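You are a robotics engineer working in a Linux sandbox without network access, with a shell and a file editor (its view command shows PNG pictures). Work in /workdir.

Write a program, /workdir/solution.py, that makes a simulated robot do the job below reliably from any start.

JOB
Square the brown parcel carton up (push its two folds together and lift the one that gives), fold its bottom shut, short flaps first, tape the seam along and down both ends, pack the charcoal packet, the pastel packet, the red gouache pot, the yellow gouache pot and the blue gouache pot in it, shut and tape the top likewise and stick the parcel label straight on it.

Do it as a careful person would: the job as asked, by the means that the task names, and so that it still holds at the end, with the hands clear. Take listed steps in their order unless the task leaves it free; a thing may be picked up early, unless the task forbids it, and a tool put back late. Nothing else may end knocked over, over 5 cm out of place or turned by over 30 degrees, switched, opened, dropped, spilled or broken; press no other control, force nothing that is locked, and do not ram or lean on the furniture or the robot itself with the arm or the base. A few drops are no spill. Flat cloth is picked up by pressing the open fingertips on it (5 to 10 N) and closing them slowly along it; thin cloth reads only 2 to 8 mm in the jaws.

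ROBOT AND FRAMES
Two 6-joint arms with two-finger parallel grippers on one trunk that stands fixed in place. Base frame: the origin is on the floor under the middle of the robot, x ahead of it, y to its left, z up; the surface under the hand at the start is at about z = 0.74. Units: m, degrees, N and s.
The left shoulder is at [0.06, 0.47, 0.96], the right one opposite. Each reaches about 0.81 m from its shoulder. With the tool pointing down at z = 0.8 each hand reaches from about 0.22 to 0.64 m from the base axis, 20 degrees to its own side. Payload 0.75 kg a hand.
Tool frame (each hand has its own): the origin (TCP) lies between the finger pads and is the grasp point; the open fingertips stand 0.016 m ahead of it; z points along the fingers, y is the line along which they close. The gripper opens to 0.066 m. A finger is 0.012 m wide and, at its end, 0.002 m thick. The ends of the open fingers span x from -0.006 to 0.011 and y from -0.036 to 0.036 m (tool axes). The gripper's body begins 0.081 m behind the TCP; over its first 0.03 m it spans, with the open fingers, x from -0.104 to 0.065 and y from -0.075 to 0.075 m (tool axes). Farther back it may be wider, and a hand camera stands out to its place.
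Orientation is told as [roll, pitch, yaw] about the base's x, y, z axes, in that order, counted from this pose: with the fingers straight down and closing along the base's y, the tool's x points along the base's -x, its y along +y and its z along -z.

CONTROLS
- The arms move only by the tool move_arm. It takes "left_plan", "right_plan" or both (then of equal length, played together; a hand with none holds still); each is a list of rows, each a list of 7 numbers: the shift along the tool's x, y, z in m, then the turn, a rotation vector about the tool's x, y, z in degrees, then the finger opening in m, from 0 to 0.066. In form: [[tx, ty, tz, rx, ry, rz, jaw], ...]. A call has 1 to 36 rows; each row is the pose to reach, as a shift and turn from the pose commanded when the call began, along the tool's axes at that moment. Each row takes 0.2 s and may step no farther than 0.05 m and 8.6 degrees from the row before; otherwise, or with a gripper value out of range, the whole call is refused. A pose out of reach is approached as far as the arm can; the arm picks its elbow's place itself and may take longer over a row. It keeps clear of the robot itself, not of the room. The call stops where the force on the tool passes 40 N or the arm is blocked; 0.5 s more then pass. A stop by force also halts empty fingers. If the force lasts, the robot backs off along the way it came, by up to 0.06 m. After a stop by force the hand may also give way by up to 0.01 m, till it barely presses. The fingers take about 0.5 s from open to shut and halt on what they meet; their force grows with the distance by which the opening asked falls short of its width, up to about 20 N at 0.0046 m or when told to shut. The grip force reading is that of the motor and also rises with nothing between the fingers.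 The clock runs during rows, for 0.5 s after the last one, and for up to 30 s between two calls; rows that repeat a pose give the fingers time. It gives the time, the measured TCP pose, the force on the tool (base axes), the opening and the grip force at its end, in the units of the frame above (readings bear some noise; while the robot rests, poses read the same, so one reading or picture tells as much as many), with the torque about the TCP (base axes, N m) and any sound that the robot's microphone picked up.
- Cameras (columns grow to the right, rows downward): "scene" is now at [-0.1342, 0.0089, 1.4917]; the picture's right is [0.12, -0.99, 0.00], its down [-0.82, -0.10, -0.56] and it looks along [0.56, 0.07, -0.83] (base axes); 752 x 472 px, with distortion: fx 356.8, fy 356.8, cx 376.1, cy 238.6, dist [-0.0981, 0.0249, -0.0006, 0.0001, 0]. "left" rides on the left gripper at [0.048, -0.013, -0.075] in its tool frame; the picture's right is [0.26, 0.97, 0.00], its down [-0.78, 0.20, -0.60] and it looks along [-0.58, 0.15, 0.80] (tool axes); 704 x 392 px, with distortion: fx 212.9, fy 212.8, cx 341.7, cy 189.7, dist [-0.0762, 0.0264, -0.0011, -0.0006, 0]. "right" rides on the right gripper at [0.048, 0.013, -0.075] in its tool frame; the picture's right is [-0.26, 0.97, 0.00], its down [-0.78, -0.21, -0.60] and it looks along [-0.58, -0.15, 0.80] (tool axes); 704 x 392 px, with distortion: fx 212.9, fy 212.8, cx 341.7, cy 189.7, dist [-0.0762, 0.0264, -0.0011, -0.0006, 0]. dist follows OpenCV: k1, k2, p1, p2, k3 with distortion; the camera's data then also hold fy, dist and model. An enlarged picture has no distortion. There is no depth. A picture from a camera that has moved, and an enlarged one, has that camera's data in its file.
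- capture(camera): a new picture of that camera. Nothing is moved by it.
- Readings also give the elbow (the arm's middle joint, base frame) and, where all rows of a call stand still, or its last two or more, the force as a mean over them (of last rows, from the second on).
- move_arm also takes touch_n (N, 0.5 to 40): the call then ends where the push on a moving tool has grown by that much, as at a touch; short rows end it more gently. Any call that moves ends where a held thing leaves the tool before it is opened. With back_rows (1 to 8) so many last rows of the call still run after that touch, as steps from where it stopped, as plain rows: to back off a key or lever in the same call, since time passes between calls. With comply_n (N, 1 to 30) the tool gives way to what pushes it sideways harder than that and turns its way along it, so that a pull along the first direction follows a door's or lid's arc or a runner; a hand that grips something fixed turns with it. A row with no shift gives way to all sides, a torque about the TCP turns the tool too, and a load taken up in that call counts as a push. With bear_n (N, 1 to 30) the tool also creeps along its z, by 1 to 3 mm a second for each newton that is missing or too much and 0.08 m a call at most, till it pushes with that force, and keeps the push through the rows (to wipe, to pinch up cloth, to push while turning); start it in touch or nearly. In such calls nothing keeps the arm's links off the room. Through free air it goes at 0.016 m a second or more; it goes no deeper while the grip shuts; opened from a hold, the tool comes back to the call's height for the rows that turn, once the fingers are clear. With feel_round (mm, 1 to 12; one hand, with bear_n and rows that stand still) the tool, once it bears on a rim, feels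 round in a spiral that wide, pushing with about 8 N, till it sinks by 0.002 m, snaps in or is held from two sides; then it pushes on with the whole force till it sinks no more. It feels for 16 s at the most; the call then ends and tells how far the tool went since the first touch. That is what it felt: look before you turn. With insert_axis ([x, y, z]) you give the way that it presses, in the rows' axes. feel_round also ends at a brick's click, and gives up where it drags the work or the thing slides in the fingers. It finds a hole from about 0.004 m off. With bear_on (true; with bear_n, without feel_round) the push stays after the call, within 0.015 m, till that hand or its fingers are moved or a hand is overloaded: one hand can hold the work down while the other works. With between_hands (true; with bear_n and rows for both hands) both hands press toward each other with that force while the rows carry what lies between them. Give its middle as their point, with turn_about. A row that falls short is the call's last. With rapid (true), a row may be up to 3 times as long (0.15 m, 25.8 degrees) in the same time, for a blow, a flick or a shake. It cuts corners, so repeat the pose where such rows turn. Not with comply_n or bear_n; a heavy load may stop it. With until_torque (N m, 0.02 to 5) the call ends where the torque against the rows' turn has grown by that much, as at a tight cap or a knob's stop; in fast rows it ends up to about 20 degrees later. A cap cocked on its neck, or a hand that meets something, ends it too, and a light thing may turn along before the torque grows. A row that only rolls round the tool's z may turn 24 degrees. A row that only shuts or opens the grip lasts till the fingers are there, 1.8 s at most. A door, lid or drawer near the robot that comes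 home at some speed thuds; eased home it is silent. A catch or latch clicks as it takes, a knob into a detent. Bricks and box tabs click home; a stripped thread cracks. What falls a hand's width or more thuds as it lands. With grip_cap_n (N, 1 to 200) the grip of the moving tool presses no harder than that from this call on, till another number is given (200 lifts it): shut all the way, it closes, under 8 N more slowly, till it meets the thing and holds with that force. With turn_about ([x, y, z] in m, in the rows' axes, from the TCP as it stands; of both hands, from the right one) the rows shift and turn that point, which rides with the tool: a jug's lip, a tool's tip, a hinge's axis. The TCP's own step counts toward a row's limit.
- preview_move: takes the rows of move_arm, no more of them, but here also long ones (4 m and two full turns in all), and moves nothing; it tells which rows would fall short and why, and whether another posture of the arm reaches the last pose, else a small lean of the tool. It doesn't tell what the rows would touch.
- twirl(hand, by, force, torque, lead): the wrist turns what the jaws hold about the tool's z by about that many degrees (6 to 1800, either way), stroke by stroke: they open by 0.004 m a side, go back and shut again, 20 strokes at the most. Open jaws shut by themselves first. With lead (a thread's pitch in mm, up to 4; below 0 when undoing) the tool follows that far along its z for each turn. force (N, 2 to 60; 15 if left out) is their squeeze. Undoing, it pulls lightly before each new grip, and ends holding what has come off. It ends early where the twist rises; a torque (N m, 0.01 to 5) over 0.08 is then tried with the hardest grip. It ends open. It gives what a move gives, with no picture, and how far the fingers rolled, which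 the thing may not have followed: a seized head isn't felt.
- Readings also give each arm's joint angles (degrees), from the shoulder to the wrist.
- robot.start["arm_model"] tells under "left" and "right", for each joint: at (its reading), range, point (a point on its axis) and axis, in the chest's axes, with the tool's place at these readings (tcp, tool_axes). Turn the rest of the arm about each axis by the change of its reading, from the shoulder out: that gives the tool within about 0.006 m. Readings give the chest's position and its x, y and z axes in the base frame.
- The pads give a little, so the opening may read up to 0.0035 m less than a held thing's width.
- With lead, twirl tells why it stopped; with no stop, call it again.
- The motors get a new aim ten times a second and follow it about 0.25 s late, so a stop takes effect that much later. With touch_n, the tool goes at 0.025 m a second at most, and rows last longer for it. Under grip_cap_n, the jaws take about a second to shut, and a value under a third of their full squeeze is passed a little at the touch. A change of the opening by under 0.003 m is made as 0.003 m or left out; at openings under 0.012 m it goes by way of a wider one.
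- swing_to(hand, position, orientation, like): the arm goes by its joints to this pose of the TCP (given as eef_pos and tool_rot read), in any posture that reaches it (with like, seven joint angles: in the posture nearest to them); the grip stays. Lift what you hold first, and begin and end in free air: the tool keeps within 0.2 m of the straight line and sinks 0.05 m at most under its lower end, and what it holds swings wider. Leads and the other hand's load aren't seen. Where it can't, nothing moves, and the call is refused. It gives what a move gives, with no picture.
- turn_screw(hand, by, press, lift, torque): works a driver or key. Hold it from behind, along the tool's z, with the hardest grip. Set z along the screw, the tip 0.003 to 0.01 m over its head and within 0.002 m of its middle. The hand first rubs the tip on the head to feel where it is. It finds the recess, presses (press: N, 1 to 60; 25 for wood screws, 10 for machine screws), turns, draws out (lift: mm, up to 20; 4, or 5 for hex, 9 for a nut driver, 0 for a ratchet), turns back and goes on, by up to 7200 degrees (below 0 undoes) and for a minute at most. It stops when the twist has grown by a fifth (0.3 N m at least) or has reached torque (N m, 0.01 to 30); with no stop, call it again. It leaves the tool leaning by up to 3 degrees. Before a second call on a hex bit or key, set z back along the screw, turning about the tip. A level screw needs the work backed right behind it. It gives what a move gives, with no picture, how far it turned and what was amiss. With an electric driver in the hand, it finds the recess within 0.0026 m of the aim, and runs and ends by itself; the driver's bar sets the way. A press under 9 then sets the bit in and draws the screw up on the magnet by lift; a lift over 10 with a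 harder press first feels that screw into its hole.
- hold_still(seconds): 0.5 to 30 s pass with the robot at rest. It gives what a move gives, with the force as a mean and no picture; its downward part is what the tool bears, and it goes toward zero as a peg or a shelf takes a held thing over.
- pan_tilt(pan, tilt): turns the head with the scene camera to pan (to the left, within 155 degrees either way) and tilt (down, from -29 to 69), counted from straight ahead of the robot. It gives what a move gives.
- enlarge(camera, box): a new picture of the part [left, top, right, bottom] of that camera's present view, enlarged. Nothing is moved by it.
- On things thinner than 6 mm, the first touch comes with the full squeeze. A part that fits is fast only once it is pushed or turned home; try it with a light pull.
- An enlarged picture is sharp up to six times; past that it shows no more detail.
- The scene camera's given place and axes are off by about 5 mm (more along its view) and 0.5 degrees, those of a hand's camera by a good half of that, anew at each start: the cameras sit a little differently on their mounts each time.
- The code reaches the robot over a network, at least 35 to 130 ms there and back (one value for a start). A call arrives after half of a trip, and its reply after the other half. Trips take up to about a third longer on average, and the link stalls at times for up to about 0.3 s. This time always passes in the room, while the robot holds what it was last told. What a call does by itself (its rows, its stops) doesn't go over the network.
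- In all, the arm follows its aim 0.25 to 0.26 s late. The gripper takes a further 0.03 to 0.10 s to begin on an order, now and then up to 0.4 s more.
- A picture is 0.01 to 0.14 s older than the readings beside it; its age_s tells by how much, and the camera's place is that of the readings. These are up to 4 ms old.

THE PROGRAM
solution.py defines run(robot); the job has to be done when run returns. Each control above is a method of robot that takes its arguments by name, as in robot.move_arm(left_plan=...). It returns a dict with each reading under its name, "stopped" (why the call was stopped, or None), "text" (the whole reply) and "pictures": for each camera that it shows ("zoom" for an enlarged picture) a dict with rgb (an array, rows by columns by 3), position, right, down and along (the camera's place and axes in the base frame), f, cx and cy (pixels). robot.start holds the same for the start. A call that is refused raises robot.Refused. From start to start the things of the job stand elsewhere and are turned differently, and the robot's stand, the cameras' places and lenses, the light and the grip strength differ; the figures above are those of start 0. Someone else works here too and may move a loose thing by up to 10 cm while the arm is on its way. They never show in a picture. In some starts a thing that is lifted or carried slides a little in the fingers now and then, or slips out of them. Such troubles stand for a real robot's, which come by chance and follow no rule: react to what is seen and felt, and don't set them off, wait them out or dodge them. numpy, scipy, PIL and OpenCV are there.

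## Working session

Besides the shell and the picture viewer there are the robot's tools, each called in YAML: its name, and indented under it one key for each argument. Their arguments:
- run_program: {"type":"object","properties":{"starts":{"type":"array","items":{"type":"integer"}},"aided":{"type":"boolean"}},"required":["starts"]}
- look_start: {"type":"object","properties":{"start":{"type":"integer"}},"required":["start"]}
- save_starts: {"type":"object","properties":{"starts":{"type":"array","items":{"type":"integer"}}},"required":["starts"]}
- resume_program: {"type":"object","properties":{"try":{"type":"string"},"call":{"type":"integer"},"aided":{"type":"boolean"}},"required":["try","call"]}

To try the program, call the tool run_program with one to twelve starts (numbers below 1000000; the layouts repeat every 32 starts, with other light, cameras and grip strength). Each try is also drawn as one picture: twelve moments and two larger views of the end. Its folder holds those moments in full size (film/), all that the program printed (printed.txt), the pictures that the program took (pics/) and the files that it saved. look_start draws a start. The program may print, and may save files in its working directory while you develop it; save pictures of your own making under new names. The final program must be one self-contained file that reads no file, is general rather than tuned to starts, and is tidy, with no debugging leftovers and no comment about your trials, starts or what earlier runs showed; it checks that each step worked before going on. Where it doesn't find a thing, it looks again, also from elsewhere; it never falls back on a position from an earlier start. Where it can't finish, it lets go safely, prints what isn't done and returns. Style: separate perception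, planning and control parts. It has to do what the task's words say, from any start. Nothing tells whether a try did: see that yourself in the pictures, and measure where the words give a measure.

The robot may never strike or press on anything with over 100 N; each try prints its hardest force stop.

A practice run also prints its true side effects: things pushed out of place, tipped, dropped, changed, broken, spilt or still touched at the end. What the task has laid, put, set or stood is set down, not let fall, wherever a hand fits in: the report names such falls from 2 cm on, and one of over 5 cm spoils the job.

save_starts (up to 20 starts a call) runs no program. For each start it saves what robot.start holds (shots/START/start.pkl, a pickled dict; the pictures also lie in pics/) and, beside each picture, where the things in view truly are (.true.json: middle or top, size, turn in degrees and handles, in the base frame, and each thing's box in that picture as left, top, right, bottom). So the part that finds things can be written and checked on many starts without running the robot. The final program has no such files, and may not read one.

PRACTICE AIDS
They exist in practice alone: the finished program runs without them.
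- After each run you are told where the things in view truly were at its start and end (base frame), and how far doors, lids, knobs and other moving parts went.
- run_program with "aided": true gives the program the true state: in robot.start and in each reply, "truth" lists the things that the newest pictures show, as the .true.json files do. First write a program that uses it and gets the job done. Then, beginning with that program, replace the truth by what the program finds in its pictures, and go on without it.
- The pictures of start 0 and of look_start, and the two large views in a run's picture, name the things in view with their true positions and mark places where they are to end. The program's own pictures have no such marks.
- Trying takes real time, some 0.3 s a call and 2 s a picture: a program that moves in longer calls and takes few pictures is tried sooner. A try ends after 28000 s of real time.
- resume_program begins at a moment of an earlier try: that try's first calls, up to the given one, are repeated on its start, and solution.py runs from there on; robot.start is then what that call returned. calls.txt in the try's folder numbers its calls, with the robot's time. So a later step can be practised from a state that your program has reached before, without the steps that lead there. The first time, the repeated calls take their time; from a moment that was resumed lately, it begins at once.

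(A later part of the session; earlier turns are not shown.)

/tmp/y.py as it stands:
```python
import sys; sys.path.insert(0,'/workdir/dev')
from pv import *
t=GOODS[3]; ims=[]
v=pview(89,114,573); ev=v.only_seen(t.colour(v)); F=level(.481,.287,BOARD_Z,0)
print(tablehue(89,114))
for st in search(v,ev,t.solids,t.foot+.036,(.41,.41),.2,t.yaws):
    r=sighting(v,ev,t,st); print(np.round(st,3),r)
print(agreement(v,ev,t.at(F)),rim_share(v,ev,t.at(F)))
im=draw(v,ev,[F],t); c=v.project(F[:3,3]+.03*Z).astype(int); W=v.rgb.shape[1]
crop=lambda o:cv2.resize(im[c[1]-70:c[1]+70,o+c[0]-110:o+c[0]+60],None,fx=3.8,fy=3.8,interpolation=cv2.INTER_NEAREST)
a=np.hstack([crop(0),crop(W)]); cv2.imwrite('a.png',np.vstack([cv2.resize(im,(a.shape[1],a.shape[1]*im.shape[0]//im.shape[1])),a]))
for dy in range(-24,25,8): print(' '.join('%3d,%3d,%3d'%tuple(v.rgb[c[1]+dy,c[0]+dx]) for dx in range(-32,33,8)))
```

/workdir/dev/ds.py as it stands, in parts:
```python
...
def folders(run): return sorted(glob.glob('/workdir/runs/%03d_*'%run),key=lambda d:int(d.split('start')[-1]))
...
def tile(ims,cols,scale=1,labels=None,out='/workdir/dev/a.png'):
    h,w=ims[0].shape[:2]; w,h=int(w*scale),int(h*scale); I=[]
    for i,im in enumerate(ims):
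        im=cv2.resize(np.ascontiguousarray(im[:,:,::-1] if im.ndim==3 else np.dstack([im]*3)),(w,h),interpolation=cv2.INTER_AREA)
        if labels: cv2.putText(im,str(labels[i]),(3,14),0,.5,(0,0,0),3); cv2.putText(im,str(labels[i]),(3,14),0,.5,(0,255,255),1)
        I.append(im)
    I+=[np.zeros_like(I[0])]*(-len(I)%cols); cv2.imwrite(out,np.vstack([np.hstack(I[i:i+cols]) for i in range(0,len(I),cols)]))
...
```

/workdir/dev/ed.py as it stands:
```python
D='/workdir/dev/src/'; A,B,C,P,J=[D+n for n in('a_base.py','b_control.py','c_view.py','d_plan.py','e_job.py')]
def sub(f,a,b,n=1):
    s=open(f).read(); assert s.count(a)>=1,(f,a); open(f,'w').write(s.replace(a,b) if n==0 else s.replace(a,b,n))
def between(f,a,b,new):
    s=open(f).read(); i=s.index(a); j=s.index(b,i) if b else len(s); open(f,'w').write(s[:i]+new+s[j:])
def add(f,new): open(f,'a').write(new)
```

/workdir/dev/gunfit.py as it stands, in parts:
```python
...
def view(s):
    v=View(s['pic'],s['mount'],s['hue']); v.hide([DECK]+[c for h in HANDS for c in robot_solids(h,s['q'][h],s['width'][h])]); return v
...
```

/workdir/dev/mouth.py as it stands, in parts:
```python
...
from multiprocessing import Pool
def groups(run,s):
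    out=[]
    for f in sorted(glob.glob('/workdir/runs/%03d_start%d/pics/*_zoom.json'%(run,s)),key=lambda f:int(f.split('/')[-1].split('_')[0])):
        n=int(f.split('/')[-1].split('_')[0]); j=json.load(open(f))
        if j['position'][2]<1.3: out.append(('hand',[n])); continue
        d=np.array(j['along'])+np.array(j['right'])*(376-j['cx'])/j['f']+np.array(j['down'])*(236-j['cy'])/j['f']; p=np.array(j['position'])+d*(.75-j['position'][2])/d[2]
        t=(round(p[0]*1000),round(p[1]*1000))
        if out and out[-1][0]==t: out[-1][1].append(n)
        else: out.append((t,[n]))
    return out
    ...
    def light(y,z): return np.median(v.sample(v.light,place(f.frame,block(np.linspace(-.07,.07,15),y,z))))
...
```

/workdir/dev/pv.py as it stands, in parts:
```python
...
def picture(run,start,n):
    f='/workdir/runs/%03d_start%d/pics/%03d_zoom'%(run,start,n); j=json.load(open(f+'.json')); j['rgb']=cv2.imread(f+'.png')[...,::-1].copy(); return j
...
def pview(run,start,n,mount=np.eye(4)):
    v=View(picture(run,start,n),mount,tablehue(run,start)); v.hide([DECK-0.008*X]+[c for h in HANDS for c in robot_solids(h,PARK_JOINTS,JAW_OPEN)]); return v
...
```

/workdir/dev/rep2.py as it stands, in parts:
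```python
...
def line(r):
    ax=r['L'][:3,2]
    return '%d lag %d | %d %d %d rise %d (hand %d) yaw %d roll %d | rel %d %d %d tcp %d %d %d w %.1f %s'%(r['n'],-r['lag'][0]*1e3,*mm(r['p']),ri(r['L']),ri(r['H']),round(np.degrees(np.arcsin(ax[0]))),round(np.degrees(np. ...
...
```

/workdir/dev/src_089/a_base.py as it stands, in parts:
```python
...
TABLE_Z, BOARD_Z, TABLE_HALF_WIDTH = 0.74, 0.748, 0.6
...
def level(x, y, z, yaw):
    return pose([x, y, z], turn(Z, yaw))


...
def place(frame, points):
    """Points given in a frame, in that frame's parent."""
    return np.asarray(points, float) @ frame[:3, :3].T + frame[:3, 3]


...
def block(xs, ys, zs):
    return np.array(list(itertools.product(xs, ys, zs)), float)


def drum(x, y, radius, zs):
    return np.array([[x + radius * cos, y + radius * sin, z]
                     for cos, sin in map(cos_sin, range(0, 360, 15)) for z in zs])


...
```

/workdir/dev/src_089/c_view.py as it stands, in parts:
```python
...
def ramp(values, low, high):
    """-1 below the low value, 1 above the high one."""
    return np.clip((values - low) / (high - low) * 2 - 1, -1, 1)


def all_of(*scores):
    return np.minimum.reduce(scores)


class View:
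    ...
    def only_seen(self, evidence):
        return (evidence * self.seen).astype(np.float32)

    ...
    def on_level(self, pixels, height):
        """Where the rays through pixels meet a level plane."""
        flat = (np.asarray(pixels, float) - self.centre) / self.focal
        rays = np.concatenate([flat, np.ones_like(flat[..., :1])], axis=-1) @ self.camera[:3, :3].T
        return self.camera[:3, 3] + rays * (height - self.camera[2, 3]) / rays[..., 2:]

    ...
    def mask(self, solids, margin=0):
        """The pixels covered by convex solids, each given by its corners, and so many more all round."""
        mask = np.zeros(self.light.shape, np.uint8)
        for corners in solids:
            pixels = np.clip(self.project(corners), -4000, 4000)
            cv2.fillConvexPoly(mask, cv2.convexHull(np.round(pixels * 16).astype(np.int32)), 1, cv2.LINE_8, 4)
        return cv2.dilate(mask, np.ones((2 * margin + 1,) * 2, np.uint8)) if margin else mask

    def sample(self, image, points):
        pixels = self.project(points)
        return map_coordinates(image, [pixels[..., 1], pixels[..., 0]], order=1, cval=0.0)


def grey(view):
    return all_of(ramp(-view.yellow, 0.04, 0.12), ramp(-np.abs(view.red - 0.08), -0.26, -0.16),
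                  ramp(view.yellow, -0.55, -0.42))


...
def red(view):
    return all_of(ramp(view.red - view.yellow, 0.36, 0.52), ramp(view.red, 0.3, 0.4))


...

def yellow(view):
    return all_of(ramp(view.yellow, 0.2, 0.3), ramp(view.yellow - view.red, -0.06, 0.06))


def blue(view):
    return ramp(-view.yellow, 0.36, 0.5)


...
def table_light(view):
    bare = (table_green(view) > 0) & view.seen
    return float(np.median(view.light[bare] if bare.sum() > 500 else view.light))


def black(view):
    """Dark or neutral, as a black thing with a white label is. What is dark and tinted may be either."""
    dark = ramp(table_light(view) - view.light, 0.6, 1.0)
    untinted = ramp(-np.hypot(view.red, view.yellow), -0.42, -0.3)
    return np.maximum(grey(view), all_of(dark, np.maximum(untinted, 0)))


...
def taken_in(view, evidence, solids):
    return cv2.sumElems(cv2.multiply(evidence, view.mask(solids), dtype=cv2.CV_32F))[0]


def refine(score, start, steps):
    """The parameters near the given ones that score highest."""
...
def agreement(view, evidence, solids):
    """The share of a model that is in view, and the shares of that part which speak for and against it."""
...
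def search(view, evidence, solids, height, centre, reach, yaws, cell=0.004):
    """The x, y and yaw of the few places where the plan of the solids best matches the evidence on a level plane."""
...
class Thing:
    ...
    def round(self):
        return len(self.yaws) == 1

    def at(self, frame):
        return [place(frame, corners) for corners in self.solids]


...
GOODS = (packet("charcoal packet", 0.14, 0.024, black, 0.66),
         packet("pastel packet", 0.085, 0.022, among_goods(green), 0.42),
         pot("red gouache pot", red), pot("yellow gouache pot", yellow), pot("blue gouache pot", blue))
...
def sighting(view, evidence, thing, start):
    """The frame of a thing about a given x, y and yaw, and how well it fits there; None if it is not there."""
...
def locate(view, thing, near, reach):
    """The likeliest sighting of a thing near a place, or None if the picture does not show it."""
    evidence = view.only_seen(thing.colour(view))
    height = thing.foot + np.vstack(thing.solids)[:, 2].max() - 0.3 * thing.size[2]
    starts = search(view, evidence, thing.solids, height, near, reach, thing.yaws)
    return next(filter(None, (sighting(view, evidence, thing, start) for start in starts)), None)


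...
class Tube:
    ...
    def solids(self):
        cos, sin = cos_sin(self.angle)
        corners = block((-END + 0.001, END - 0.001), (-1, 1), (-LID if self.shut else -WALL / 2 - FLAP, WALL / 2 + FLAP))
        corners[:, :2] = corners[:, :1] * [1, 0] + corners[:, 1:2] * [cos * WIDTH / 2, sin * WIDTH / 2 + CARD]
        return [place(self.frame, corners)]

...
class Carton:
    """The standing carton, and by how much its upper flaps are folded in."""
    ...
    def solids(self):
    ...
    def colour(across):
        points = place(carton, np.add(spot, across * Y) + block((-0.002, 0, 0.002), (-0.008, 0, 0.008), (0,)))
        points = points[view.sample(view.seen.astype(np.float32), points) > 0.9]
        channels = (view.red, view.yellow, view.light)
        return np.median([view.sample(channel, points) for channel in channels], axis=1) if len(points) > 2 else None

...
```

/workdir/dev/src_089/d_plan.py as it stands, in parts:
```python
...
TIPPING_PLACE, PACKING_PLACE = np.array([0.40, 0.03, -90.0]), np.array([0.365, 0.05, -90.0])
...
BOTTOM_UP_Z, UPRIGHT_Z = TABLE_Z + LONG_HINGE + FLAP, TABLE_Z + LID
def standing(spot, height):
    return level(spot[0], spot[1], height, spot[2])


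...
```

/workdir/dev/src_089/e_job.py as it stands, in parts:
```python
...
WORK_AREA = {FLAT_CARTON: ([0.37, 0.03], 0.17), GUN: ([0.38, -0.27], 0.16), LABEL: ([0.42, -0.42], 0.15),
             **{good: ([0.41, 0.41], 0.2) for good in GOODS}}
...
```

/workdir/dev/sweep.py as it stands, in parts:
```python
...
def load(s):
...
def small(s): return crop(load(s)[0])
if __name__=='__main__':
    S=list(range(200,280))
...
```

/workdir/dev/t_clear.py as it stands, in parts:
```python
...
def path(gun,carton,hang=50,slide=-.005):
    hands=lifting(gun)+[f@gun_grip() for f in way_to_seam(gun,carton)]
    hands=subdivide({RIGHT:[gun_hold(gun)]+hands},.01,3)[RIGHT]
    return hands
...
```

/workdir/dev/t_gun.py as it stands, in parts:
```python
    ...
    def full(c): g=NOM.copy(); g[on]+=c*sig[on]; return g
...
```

View /workdir/dev/a.png

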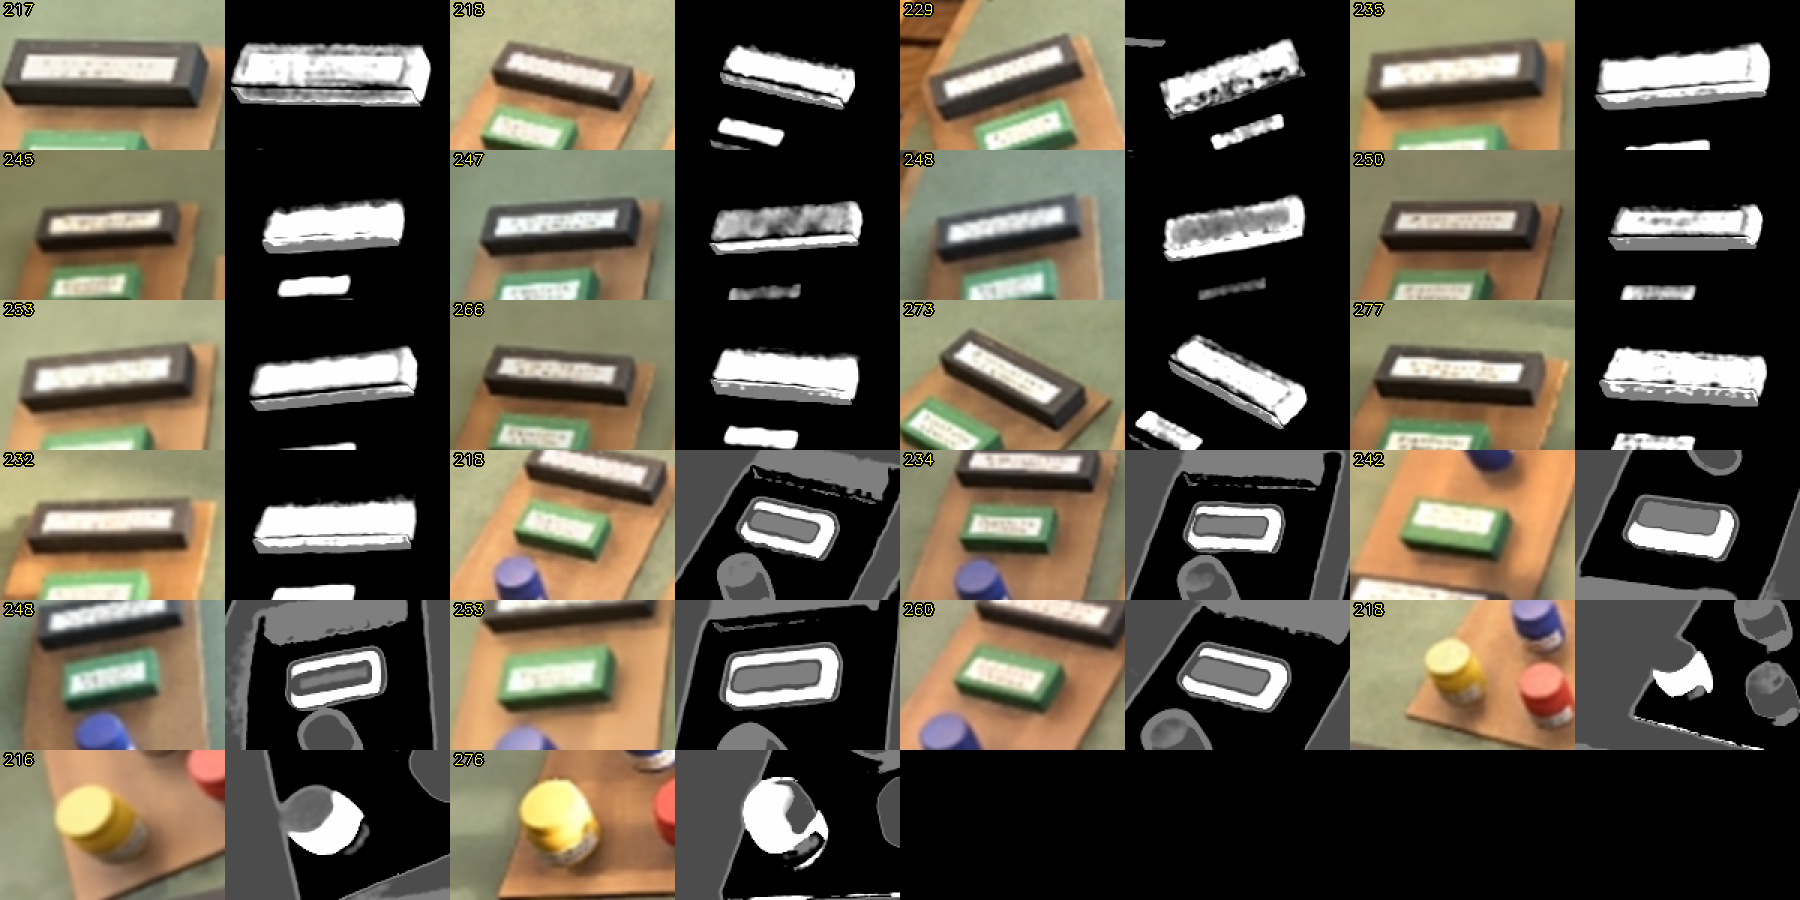

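```bash
cd /workdir/dev; sed -n 384,400p src/c_view.py; grep -n "^STROKES\|^ALONG\|^UP_FAR\|^DOWN_NEAR\|contrast" -A2 src/d_plan.py | head -50; grep -n "^WIDTH\|^LENGTH\|^WALL\|^FLAP\|^LID\|^END\|^CARD\|UPRIGHT_Z\|BOTTOM_UP_Z" src/a_base.py; cat > /tmp/q.py <<'E'
import sys; sys.path.insert(0,'/workdir/dev')
from sweep import *
from pv import pview
def stats(v,F,bare):
    lid=v.mask([place(F,drum(0,0,.012,(.052,)))])>0; tl=table_light(v)
    f=lambda m:np.column_stack([v.red[m],v.yellow[m],v.light[m]-tl,v.rgb[m]])
    return f(lid)[::5],f(bare)[::60]
def one(s):
    v,T=load(s); t=GOODS[3]; c=T[t.name]['centre']; ev=v.only_seen(t.colour(v))
    # camera error from the red and blue pots
    d=np.mean([refine(lambda g:taken_in(v,e,k.at(level(*g[:2],BOARD_Z,0))),[*T[k.name]['centre'][:2],0],[.004,.004,0])[:2]-T[k.name]['centre'][:2] for k in(GOODS[2],GOODS[4]) for e in[k.colour(v)]],axis=0)
    F=level(*(c[:2]+d),BOARD_Z,0); tb=v.on_level(np.dstack(np.indices(v.seen.shape)[::-1]),TABLE_Z)
    bare=(np.abs(tb[...,0]-.43)<.2)&(np.abs(tb[...,1]-.42)<.16)&v.seen&(v.mask([c for k in GOODS for c in k.at(level(*(T[k.name]['centre'][:2]+d),BOARD_Z,T[k.name].get('yaw',0)))],5)==0)
    return stats(v,F,bare)
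if __name__=='__main__':
    S=list(range(200,280))
    with Pool(2) as P: R=P.map(one,S)
    v=pview(89,114,573); tb=v.on_level(np.dstack(np.indices(v.seen.shape)[::-1]),TABLE_Z); F=level(.481,.287,BOARD_Z,0)
    R.append(stats(v,F,(np.abs(tb[...,0]-.43)<.2)&(np.abs(tb[...,1]-.42)<.16)&(v.mask(GOODS[3].at(F),5)==0)))
    pickle.dump(R,open('/tmp/q.pkl','wb'))
    im=np.full((700,1600,3),255,np.uint8)
    for k,col in((1,(0,150,0)),(0,(0,0,255))):
        for r in R:
            for a in r[k]:
                if a[2]>.15: cv2.circle(im,(int(300+a[0]*800),int(500-a[1]*800)),1,col,-1)
                if a[0]<.25: cv2.circle(im,(int(1100+a[2]*450),int(500-a[1]*800)),1,col,-1)
    for x in np.arange(-.3,.61,.1):
        cv2.line(im,(0,int(500-x*800)),(1600,int(500-x*800)),(180,180,180)); cv2.putText(im,'%.1f'%x,(0,int(500-x*800)),0,.5,(0,0,0)); cv2.line(im,(int(300+x*800),0),(int(300+x*800),700),(180,180,180)); cv2.putText(im,'%.1f'%x,(int(300+x*800),690),0,.5,(0,0,0))
    for x in np.arange(-.4,1.01,.2): cv2.line(im,(int(1100+x*450),0),(int(1100+x*450),700),(180,180,180)); cv2.putText(im,'%.1f'%x,(int(1100+x*450),690),0,.5,(0,0,0))
    cv2.imwrite('a.png',im)
E
OMP_NUM_THREADS=1 python3 /tmp/q.py
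```

```text
def taped(view, carton, spot, contrast):
    """Whether a spot on the seam's line stands out so much from the card beside it; None if it is not in view.

    Tape is yellower than card. Where it glares, it is lighter and a little redder.
    """
    def colour(across):
        points = place(carton, np.add(spot, across * Y) + block((-0.002, 0, 0.002), (-0.008, 0, 0.008), (0,)))
        points = points[view.sample(view.seen.astype(np.float32), points) > 0.9]
        channels = (view.red, view.yellow, view.light)
        return np.median([view.sample(channel, points) for channel in channels], axis=1) if len(points) > 2 else None

    on, *beside = map(colour, (0.0, -0.044, 0.044))
    excesses = [on - bare for bare in beside if bare is not None and on is not None]
    contrasts = [max(redder + 0.3 * max(lighter, 0), 0.7 * yellower) for redder, yellower, lighter in excesses]
    print('%.2f' % min(contrasts, default=9), end=' ')
    return bool(min(contrasts) > contrast) if contrasts else None
415:    more than the given contrast. While no tape is laid, the sidesteps across the seam are tried in turn; on the walls
416-    they are mostly to the left, since the twisting gun runs off to the right.
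417-    """
--
425:    contrast: float
426-    sidesteps: tuple = (0.0, 0.011, -0.011)
427-
--
438:UP_FAR_WALL = Stroke(((0.165, 0.045, 105), (0.168, -0.034, 119)),
439-                     tuple((ON_WALL, height, np.interp(height, [0.0, 0.03], [120, 112]))
440-                           for height in (-0.034, -0.046, -0.012, -0.027, 0.002, -0.013, 0.012, 0.0, 0.03)),
--
442:ALONG_FAR_HALF = Stroke(((0.09, 0.045, 87),),
443-                        tuple((x, ROLLER_RADIUS, np.interp(x, [0.008, 0.07], [96, 85]))
444-                              for x in (0.09, 0.106, 0.09, 0.07, 0.04, 0.008)),
--
446:ALONG_NEAR_HALF = Stroke(((0.018, 0.045, 95),),
447-                         tuple((x, ROLLER_RADIUS, 93 + 60 * x) for x in (0.018, -0.025, -0.07, -0.122)),
448-                         ((-0.135, 0.035, 80),), (0, -1, 0), 0.011, 0.024, lid_spots(-1), 0.04)
449:DOWN_NEAR_WALL = Stroke(((-0.168, 0.045, 55), (-0.168, -0.006, 37)),
450-                        tuple((-ON_WALL, *rest) for rest in ((-0.014, 34), (-0.005, 34), (-0.02, 34), (-0.034, 34),
451-                                                             (-0.046, 34), (-0.046, 48))),
--
454:STROKES = (UP_FAR_WALL, ALONG_FAR_HALF, ALONG_NEAR_HALF, DOWN_NEAR_WALL)
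455-SNAGGED_LAG = 0.018  # the roller lags by this much along a face when it is caught on an edge
456-
30:LENGTH, WIDTH, WALL, FLAP, CARD = 0.24, 0.17, 0.10, 0.085, 0.004
31:END = LENGTH / 2 + CARD                 # outer face of an end wall
33:LID = 0.053                             # outer face of the shut long flaps
```

View /workdir/dev/a.png

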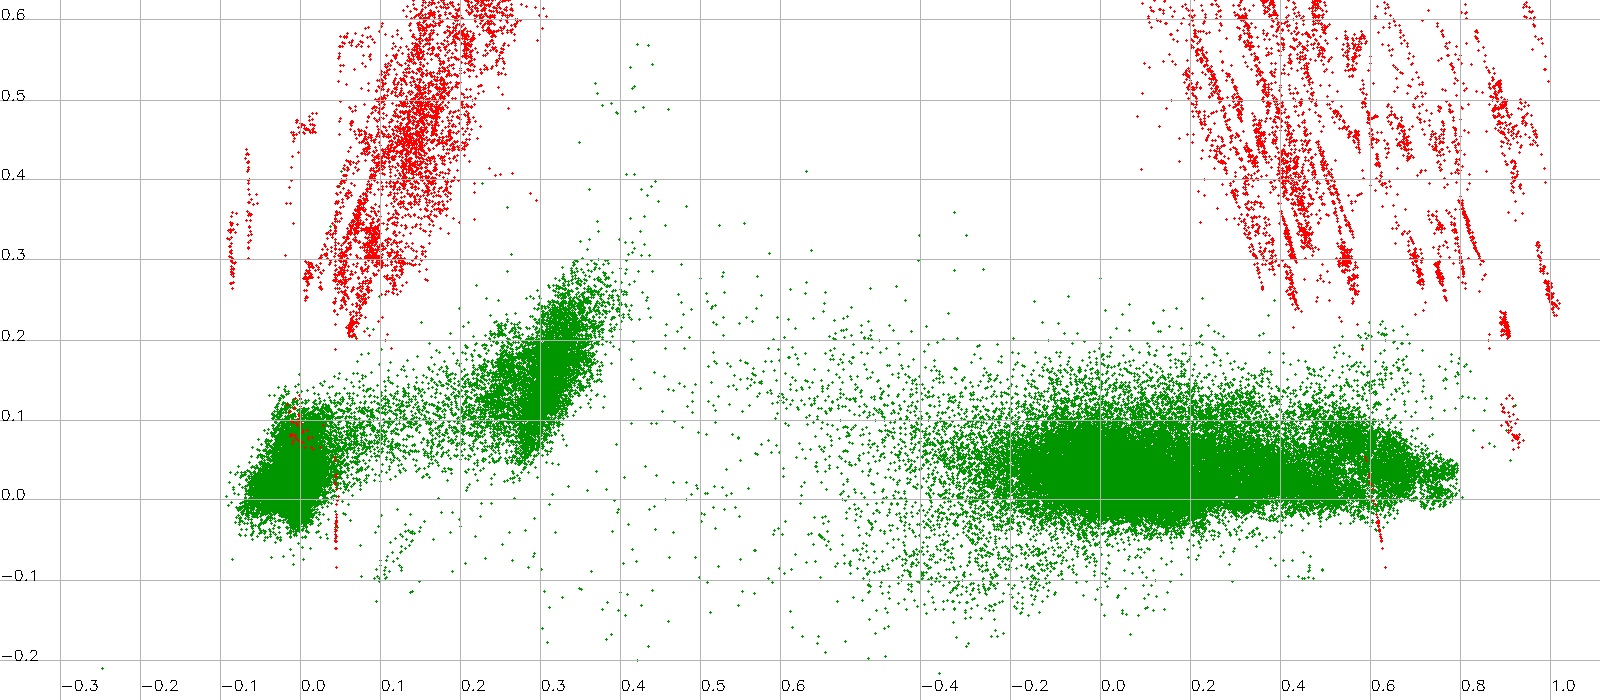

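```bash
cd /workdir/dev; python3 - <<'E'
import sys; sys.path.insert(0,'/workdir/dev')
from ed import *
sub(C,'''def yellow(view):
    return all_of(ramp(view.yellow, 0.2, 0.3), ramp(view.yellow - view.red, -0.06, 0.06))
''','''def yellow(view):
    """Yellow, and next to it what is burnt out, as yellow is in sunlight."""
    hue = all_of(ramp(view.yellow - 0.4 * np.maximum(view.red, 0), 0.13, 0.19), ramp(view.yellow - view.red, -0.06, 0.06),
                 ramp(view.red, -0.18, -0.1))
    nearby = cv2.dilate(cv2.medianBlur(hue, 5), np.ones((int(0.08 * view.focal),) * 2, np.uint8))
    return np.maximum(hue, all_of(nearby, ramp(view.rgb[..., :2].min(axis=2), 238, 248)))
''')
E
python3 /tmp/y.py | head -8; cat > margins.py <<'E'
from mouth import *
def one(a):
    run,s=a; G=groups(run,s)
    if not any(g[0]=='hand' for g in G): return None
    G=G[[g[0] for g in G].index('hand'):]; G=[g for g in G if g[0]!='hand' and abs(g[0][0]-410)<15 and abs(g[0][1]-428)<15 and len(g[1])>=4]
    if not G: return None
    v=pview(run,s,G[0][1][-1]); R=[]
    for t in GOODS:
        r=locate(v,replace(t,share=.3),*WORK_AREA[t]); ev=v.only_seen(t.colour(v))
        R.append('   none   ' if r is None else '%3d %3d %2d/%2d'%(*r[0][:2,3]*1e3,*100*np.array(agreement(v,ev,t.at(r[0]))[1:])))
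    return '%d %3d %s'%(run,s,' | '.join(R))
if __name__=='__main__':
    A=[(r,int(d.split('start')[-1])) for r in(72,85,89) for d in folders(r)]
    with Pool(2) as P:
        for r in P.imap(one,A): print(r)
E
time OMP_NUM_THREADS=1 python3 margins.py
```

```text
(np.float32(-0.045275457), np.float32(0.21691303))
[0.45  0.278 0.   ] (array([[1.   , 0.   , 0.   , 0.48 ],
       [0.   , 1.   , 0.   , 0.29 ],
       [0.   , 0.   , 1.   , 0.748],
       [0.   , 0.   , 0.   , 1.   ]]), np.float64(0.8460111317254174))
[0.322 0.578 0.   ] None
[0.45  0.562 0.   ] None
[0.502 0.294 0.   ] (array([[1.   , 0.   , 0.   , 0.48 ],
None
None
None
None
None
None
None
None
None
None
None
85  27 213 357 98/ 0 | 301 350 58/10 | 472 380 94/ 2 | 474 286 96/ 1 | 392 342 86/ 2
85  28 349 571 93/ 2 | 349 487 60/10 | 392 323 77/16 | 301 324 82/ 8 | 348 399 67/17
None
None
None
None
None
None
None
None
None
None
None
None
None
None
None
None
None
real	0m3.309s
user	0m5.015s
sys	0m0.168s
```

View /workdir/dev/a.png

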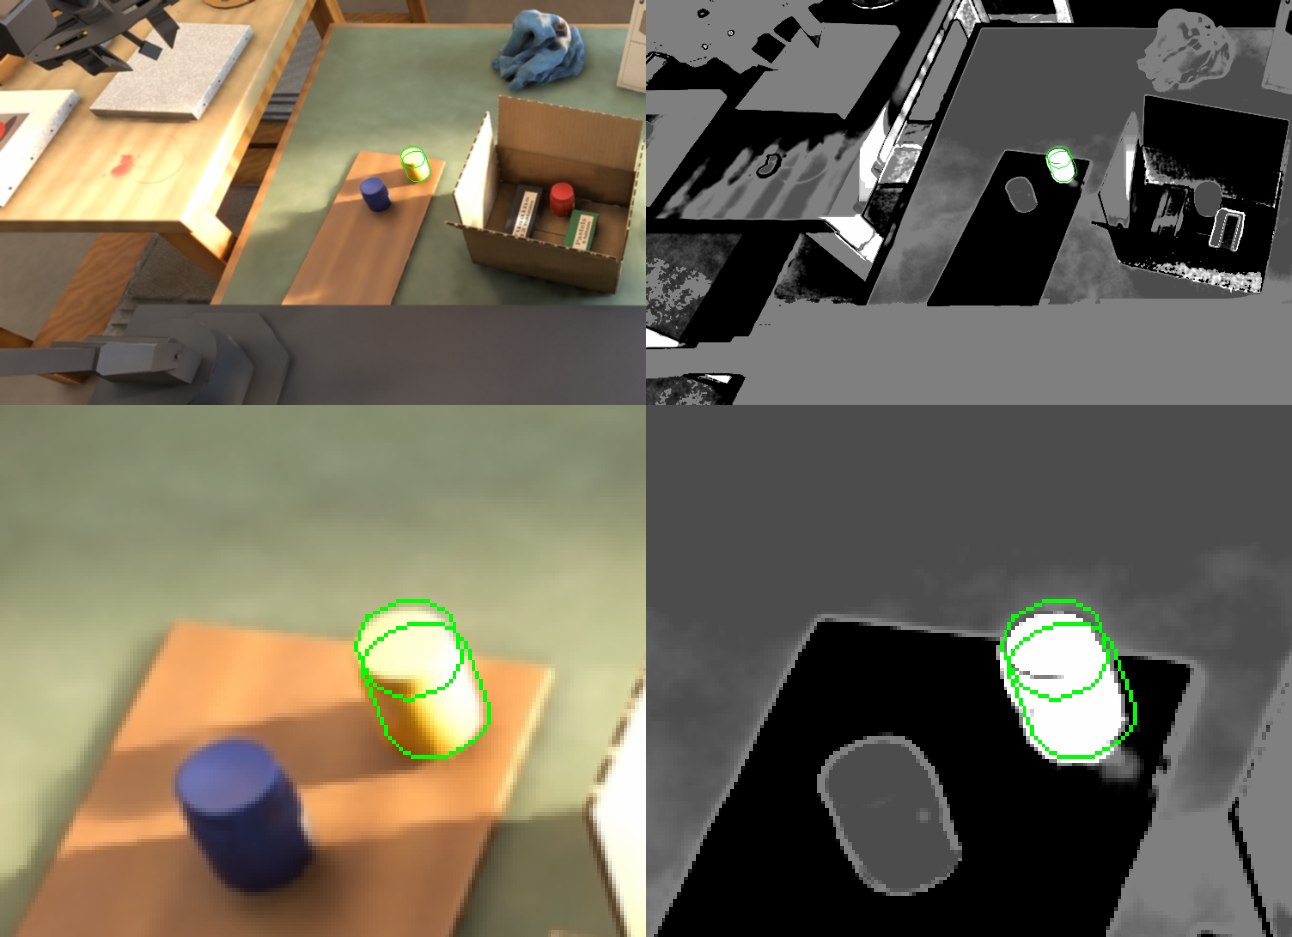

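```bash
cd /workdir/dev; python3 - <<'E'
s=open('mouth.py').read().replace("if out and out[-1][0]==t:","if out and out[-1][0]!='hand' and np.abs(np.subtract(out[-1][0],t)).max()<TOL:").replace("def groups(run,s):","def groups(run,s,TOL=1):"); open('mouth.py','w').write(s)
s=open('margins.py').read().replace("groups(run,s)","groups(run,s,12)").replace("<15 and abs(g[0][1]-428)<15","<25 and abs(g[0][1]-428)<25"); open('margins.py','w').write(s)
E
time OMP_NUM_THREADS=1 python3 margins.py
```

```text
72  16 530 396 85/ 5 | 448 393 57/16 | 286 345 79/15 | 282 434 79/19 | 359 391 65/18
None
72  18 242 382 92/ 2 | 330 370 54/17 | 501 389 92/ 3 | 487 296 97/ 1 | 420 356 84/ 3
72  19 309 433 88/ 1 | 388 394 55/17 | 552 350 85/ 5 | 512 271 88/ 4 | 466 348 78/ 3
72  20 532 380 91/ 4 | 450 372 59/14 | 294 308 78/13 | 281 397 80/15 | 362 362 64/20
72  21 550 409 87/ 4 | 467 405 56/14 | 311 355 77/16 | 298 440 77/18 | 378 400 64/20
72  22 291 408 77/ 8 | 376 389 57/17 | 545 395 91/ 4 | 523 324 95/ 2 | 462 378 82/ 3
72  23 540 389 87/ 4 | 456 391 56/15 | 289 352 79/12 | 291 441 80/17 | 366 394 65/18
72  24 514 367 88/ 6 | 434 350 57/16 | 287 271 77/14 | 264 356 79/14 | 348 330 64/19
72  25 508 425 92/ 1 | 426 426 57/12 | 259 382 79/ 9 | 259 473 82/11 | 335 427 64/18
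85  26 537 367 83/ 5 | 455 373 56/16 | 289 341 77/12 | 296 431 78/17 | 366 379 64/20
85  27 213 357 99/ 0 | 301 350 55/12 | 471 380 93/ 3 | 473 285 96/ 1 | 393 343 84/ 1
85  28 349 571 92/ 3 | 349 487 57/12 | 394 324 75/18 | 301 324 81/ 9 | 348 398 65/17
85  29 485 370 92/ 0 | 400 369 61/ 9 | 233 324 90/ 2 | 232 415 90/ 4 | 310 369 70/13
85  30 290 330 75/ 4 | 375 358 55/16 | 521 450 92/ 4 | 547 363 96/ 1 | 462 384 86/ 2
85  31 525 319 86/ 4 | 442 325 54/18 | 276 294 77/13 | 281 382 79/12 | 352 331 64/18
85  49 523 354 86/ 7 | 448 388 56/14 | 280 415 81/11 | 319 497 85/ 6 | 367 425 68/12
85  50 235 366 95/ 2 | 322 354 56/14 | 491 374 91/ 4 | 483 283 95/ 2 | 412 342 84/ 4
85  53 555 403 89/ 2 | 471 399 60/12 | 314 349 78/15 | 302 434 80/15 | 382 394 67/18
85  55 545 389 90/ 3 | 461 393 57/11 | 300 358 75/15 | 296 444 79/17 | 371 397 60/19
89  99 233 373 95/ 0 | 319 392 59/ 9 | 473 472 93/ 3 | 491 384 97/ 2 | 408 412 88/ 1
89 101 524 512 89/ 4 | 455 470 60/12 | 338 348 71/19 | 293 425 79/11 | 383 427 61/20
89 102 484 364 85/ 4 | 401 360 57/13 | 238 307 80/14 | 233 397 82/14 | 312 356 66/17
89 108 320 466 91/ 4 | 396 426 53/16 | 563 387 89/ 3 | 522 309 93/ 2 | 475 383 81/ 1
89 110 255 429 92/ 3 | 343 422 54/14 | 511 451 88/ 6 | 508 371 89/ 5 | 433 413 85/ 1
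89 114 458 205 85/13 | 322 357 54/22 | 490 377 84/ 4 | 479 289 89/ 2 | 412 345 81/ 7
89 121 489 418 71/ 3 | 408 420 57/18 | 244 377 83/12 | 243 467 82/15 | 319 421 65/19
89 123 229 363 85/ 1 | 318 355 55/15 | 491 385 95/ 1 | 483 312 97/ 0 | 411 349 87/ 2
89 124 334 566 86/ 6 | 337 482 60/12 | 381 319 76/16 | 291 321 83/ 8 | 337 395 66/13
89 125 480 369 86/ 3 | 397 370 55/15 | 232 326 88/ 6 | 233 417 86/10 | 309 371 66/17
real	0m39.191s
user	1m3.049s
sys	0m0.746s
```

```bash
cd /workdir/dev; sed -n 444,482p ../runs/089_start114/calls.txt | cut -c1-150 | grep -v "enlarge" ; python3 - <<'E'
from pv import *
fs=sorted(int(f.split('/')[-1].split('_')[0]) for f in glob.glob('/workdir/runs/089_start114/pics/*_zoom.png'))
N=[n for n in fs if 450<=n<=477]; N=[n for n in N if not 462<=n<=466][:8]; print(N)
tile([picture(89,114,n)['rgb'] for n in N],4,.55,N,out='/workdir/dev/b.png')
import sys; sys.path.insert(0,'/workdir/dev')
from ed import *
sub(C,'''    dark = ramp(table_light(view) - view.light, 0.6, 1.0)
    untinted = ramp(-np.hypot(view.red, view.yellow), -0.42, -0.3)
    return np.maximum(grey(view), all_of(dark, np.maximum(untinted, 0)))
''','''    darker = table_light(view) - view.light
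    untinted = ramp(-np.hypot(view.red, view.yellow), -0.42, -0.3)
    sheen = all_of(ramp(darker, 0.05, 0.25), ramp(-view.yellow, -0.06, 0.0), ramp(-np.abs(view.red - 0.125), -0.1, -0.06))
    return np.maximum.reduce([grey(view), sheen, all_of(ramp(darker, 0.6, 1.0), np.maximum(untinted, 0))])
''')
E
cat > /tmp/c.py <<'E'
import sys; sys.path.insert(0,'/workdir/dev')
from sweep import *
def old(view):
    dark = ramp(table_light(view) - view.light, 0.6, 1.0); untinted = ramp(-np.hypot(view.red, view.yellow), -0.42, -0.3)
    return np.maximum(grey(view), all_of(dark, np.maximum(untinted, 0)))
def one(s):
    v,T=load(s); t=GOODS[0]; c=T.get(t.name); o=[]
    if c is None: return s,None
    for col in(old,black):
        ev=v.only_seen(col(v)); st=refine(lambda g:taken_in(v,ev,t.at(level(*g[:2],BOARD_Z,g[2]))),[*c['centre'][:2],c.get('yaw',0)],[.004,.004,2])
        o.append('%2d/%2d'%tuple(100*np.array(agreement(v,ev,t.at(level(*st[:2],BOARD_Z,st[2])))[1:])))
    return s,' > '.join(o)
if __name__=='__main__':
    with Pool(2) as P: print('; '.join('%d %s'%r for r in P.map(one,[16,20,22,26,30,31,217,218,229,235,245,247,248,250,253,266,273,277,232,252,209])))
E
OMP_NUM_THREADS=1 python3 /tmp/c.py; OMP_NUM_THREADS=1 python3 margins.py | cut -c1-21 | paste - - - - -
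```

```text
446 1052.9 s move_arm
447 1055.6 s move_arm
449 1058.5 s move_arm
451 1060.5 s move_arm
452 1064.1 s move_arm
453 1070.5 s move_arm
455 1075.1 s move_arm
456 1076.3 s move_arm
457 1077.3 s move_arm
458 1078.3 s move_arm
459 1079.3 s move_arm
460 1080.3 s move_arm
461 1081.3 s move_arm
462 1082.4 s move_arm
463 1083.4 s move_arm
464 1085.0 s move_arm
465 1089.4 s move_arm
466 1092.8 s move_arm
471 1098.9 s move_arm
472 1101.2 s move_arm
474 1104.3 s move_arm
476 1106.6 s move_arm
477 1110.6 s move_arm
478 1112.8 s move_arm
479 1113.7 s move_arm
480 1115.1 s move_arm
481 1117.1 s move_arm
482 1118.5 s move_arm
[450, 453, 455, 461, 467, 470, 472, 477]
16 73/15 > 77/13; 20 81/ 9 > 85/ 7; 22 76/10 > 80/ 7; 26 65/19 > 70/15; 30 79/11 > 81/10; 31 71/18 > 74/17; 217 60/21 > 63/17; 218 56/29 > 59/24; 229 47/40 > 61/32; 235 59/25 > 72/13; 245 65/13 > 73/ 7; 247 43/33 > 49/28; 248 55/18 > 56/18; 250 43/31 > 45/28; 253 50/32 > 53/28; 266 61/16 > 66/13; 273 51/31 > 55/27; 277 59/18 > 68/11; 232 65/19 > 74/12; 252 69/15 > 77/10; 209 68/20 > 71/18
72  16 531 395 87/ 3 	None	72  18 243 383 93/ 2 	72  19 312 435 90/ 1 	72  20 532 381 92/ 4 
72  21 550 409 87/ 4 	72  22 291 409 81/ 6 	72  23 540 388 89/ 3 	72  24 514 368 89/ 5 	72  25 509 426 94/ 0 
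85  26 538 366 86/ 4 	85  27 213 358 98/ 0 	85  28 350 571 93/ 2 	85  29 484 370 92/ 0 	85  30 290 331 77/ 4 
85  31 525 319 87/ 3 	85  49 523 354 89/ 5 	85  50 235 367 96/ 1 	85  53 556 404 90/ 2 	85  55 545 390 91/ 3 
89  99 233 373 95/ 0 	89 101 527 513 93/ 3 	89 102 483 365 86/ 3 	89 108 322 469 92/ 4 	89 110 255 430 93/ 2 
89 114 458 205 85/13 	89 121 490 420 75/ 1 	89 123 229 364 85/ 1 	89 124 334 566 87/ 6 	89 125 480 370 90/ 1 
```

View /workdir/dev/b.png

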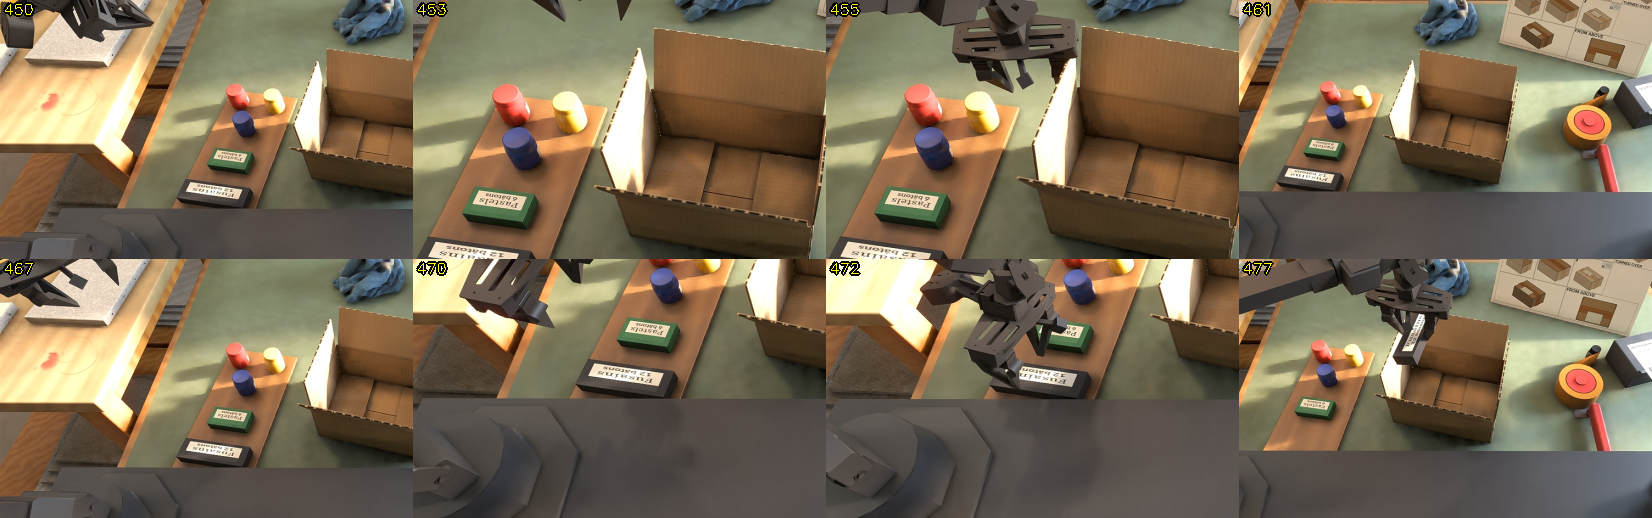

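```bash
cd /workdir/dev; cat > /tmp/d.py <<'E'
import sys; sys.path.insert(0,'/workdir/dev')
from sweep import *
ims=[];L=[]
for s in [247,250,253,273,248,218,229,217]:
    v,T=load(s); t=GOODS[0]; ev=v.only_seen(t.colour(v)); c=T[t.name]; tl=table_light(v)
    st=refine(lambda g:taken_in(v,(tl-.25>v.light).astype(np.float32)*1.5-.5+np.maximum(ev,0),t.at(level(*g[:2],BOARD_Z,g[2]))),[*c['centre'][:2],c.get('yaw',0)],[.004,.004,2]); F=level(*st[:2],BOARD_Z,st[2])
    def m(P): P=place(F,P); return '%5.2f %5.2f %5.2f'%tuple(np.median(v.sample(h,P)) for h in(v.red,v.yellow,tl-v.light))
    near=-np.sign(F[0,1])
    print(s,'label',m(block(np.linspace(-.04,.04,9),(0,),(.024,))),'| ends',m(block((-.063,.063),np.linspace(-.012,.012,5),(.024,))),'| side',m(block(np.linspace(-.05,.05,9),(near*.0225,),(.012,))),'| table',np.round([np.median(v.sample(h,F[:3,3]+block(np.linspace(.05,.08,5),np.linspace(-.06,.06,9),(0,)))) for h in(v.red,v.yellow,tl-v.light)],2))
E
python3 /tmp/d.py
```

```text
247 label  0.05 -0.08 -1.10 | ends  0.08 -0.09 -0.11 | side  0.18  0.13  1.15 | table [-0.01  0.07 -0.63]
250 label  0.03 -0.11 -1.13 | ends  0.12 -0.09 -0.12 | side  0.30  0.29  1.18 | table [-0.01  0.05 -0.63]
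253 label  0.02 -0.15 -1.00 | ends  0.11 -0.09 -0.18 | side  0.27  0.26  1.06 | table [ 0.    0.03 -0.65]
273 label  0.04 -0.14 -1.10 | ends  0.09 -0.07 -0.16 | side  0.29  0.30  1.16 | table [-0.01  0.04 -0.64]
248 label  0.11 -0.08 -0.96 | ends  0.09 -0.12 -0.01 | side  0.22  0.05  1.15 | table [ 0.    0.01 -0.49]
218 label  0.01 -0.17 -1.00 | ends  0.10 -0.11 -0.22 | side  0.34  0.23  0.98 | table [-0.02  0.01 -0.67]
229 label  0.03 -0.12 -1.05 | ends  0.12 -0.08 -0.13 | side  0.11 -0.07  0.61 | table [ 0.03  0.06 -0.59]
217 label  0.07 -0.12 -1.11 | ends  0.10 -0.11 -0.33 | side  0.18  0.11  0.87 | table [-0.    0.03 -0.76]
```

```bash
cd /workdir/dev; cat > falsepos.py <<'E'
from mouth import *
def one(a):
    run,s=a; G=groups(run,s,12)
    if not any(g[0]=='hand' for g in G): return None
    G=G[[g[0] for g in G].index('hand'):]; G=[g for g in G if g[0]!='hand' and abs(g[0][0]-410)<25 and abs(g[0][1]-428)<25]
    if not G: return None
    R=[]; t=replace(GOODS[0],share=.3)
    for g in G[:2]+G[-1:]:
        v=pview(run,s,g[1][-1]); v.seen&=v.mask(Carton(standing(PACKING_PLACE,UPRIGHT_Z),long=(-25,-25)).solids(),6)==0; ev=v.only_seen(t.colour(v)); o=[]
        for st in search(v,ev,t.solids,t.foot+.017,(.41,.41),.2,t.yaws):
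            r=sighting(v,ev,t,st)
            if r: o.append('%3d %3d %2d/%2d'%(*r[0][:2,3]*1e3,*100*np.array(agreement(v,ev,t.at(r[0]))[1:])))
        R.append(', '.join(o))
    return '%d %3d %s'%(run,s,' | '.join(R))
if __name__=='__main__':
    A=[(r,int(d.split('start')[-1])) for r in(72,85,89) for d in folders(r)]
    with Pool(2) as P:
        for r in P.imap(one,A): print(r)
E
time OMP_NUM_THREADS=1 python3 falsepos.py; python3 pv.py
```

```text
72  16 531 395 87/ 3 |  | 
None
72  18 243 383 93/ 2 | 243 383 93/ 2 | 243 383 93/ 2
72  19 312 435 90/ 1 |  | 
72  20 532 381 92/ 4 | 532 382 91/ 5 | 
72  21 550 409 87/ 4 |  | 
72  22 291 409 81/ 6 |  | 
72  23 540 388 89/ 3 |  | 
72  24 514 368 89/ 5, 707 526 80/17 | 705 526 80/17 | 700 528 80/17
72  25 509 426 94/ 0 | 440 458 58/29 | 
85  26 538 366 86/ 4 |  | 
85  27 213 358 98/ 0 | 213 357 99/ 0 | 213 357 99/ 0
85  28 350 571 93/ 2 | 350 571 93/ 2 | 350 571 93/ 2
85  29 484 369 92/ 0 |  | 
85  30 290 331 77/ 4 |  | 
85  31 525 319 87/ 3, 704 575 81/18 | 704 575 82/17 | 699 578 81/17
85  49 523 354 89/ 5 |  | 
85  50 235 367 96/ 1 |  | 
85  53 556 404 90/ 2 |  | 
85  55 545 389 92/ 2 |  | 
89  99 233 373 95/ 0 | 233 374 94/ 0 | 
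89 101 527 514 92/ 3 |  | 513 561 86/11
89 102 483 365 86/ 3 |  | 
89 108 322 469 92/ 4 | 718 578 81/17 | 
89 110 255 430 93/ 2 |  | 
89 114 235 372 85/ 5 | 235 372 88/ 4 | 
89 121 490 420 75/ 1 |  | 
89 123 229 364 85/ 1 | 229 364 88/ 1 | 
89 124 334 566 87/ 6 |  | 
89 125 480 370 90/ 1 |  | 
27 626 [ 0.218  0.362 84.   ] (array([0.213, 0.359, 0.748]), 85, np.float64(0.97))
       [0.39 0.98 0.01]
27 626 [ 0.674  0.586 -6.   ] None
27 626 [ 0.262  0.11  66.   ] None
27 626 [0.362 0.586 6.   ] None
  true [0.61 0.63 0.36] 0.002036659877800407
27 623 [ 0.218  0.362 84.   ] (array([0.214, 0.358, 0.748]), 85, np.float64(0.99))
       [0.41 0.99 0.  ]
27 623 [ 0.374  0.586 -6.   ] None
27 623 [ 0.61   0.586 -6.   ] None
27 623 [ 0.422  0.358 24.   ] None
  true [0.61 0.66 0.33] 0.015554115359688918
28 390 [0.35  0.566 0.   ] (array([0.351, 0.572, 0.748]), 0, np.float64(0.79))
       [1.   0.93 0.03]
28 390 [ 0.47  0.21 -6.  ] (array([0.476, 0.199, 0.748]), -8, np.float64(0.5))
       [1.   0.72 0.06]
  true [1.   0.9  0.06] 0.15136363636363637
28 393 [0.348 0.566 0.   ] (array([0.35 , 0.571, 0.748]), 0, np.float64(0.84))
       [1.   0.95 0.02]
  true [1.   0.91 0.05] 0.1478114478114478
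real	0m47.432s
user	0m58.016s
sys	0m0.860s
```

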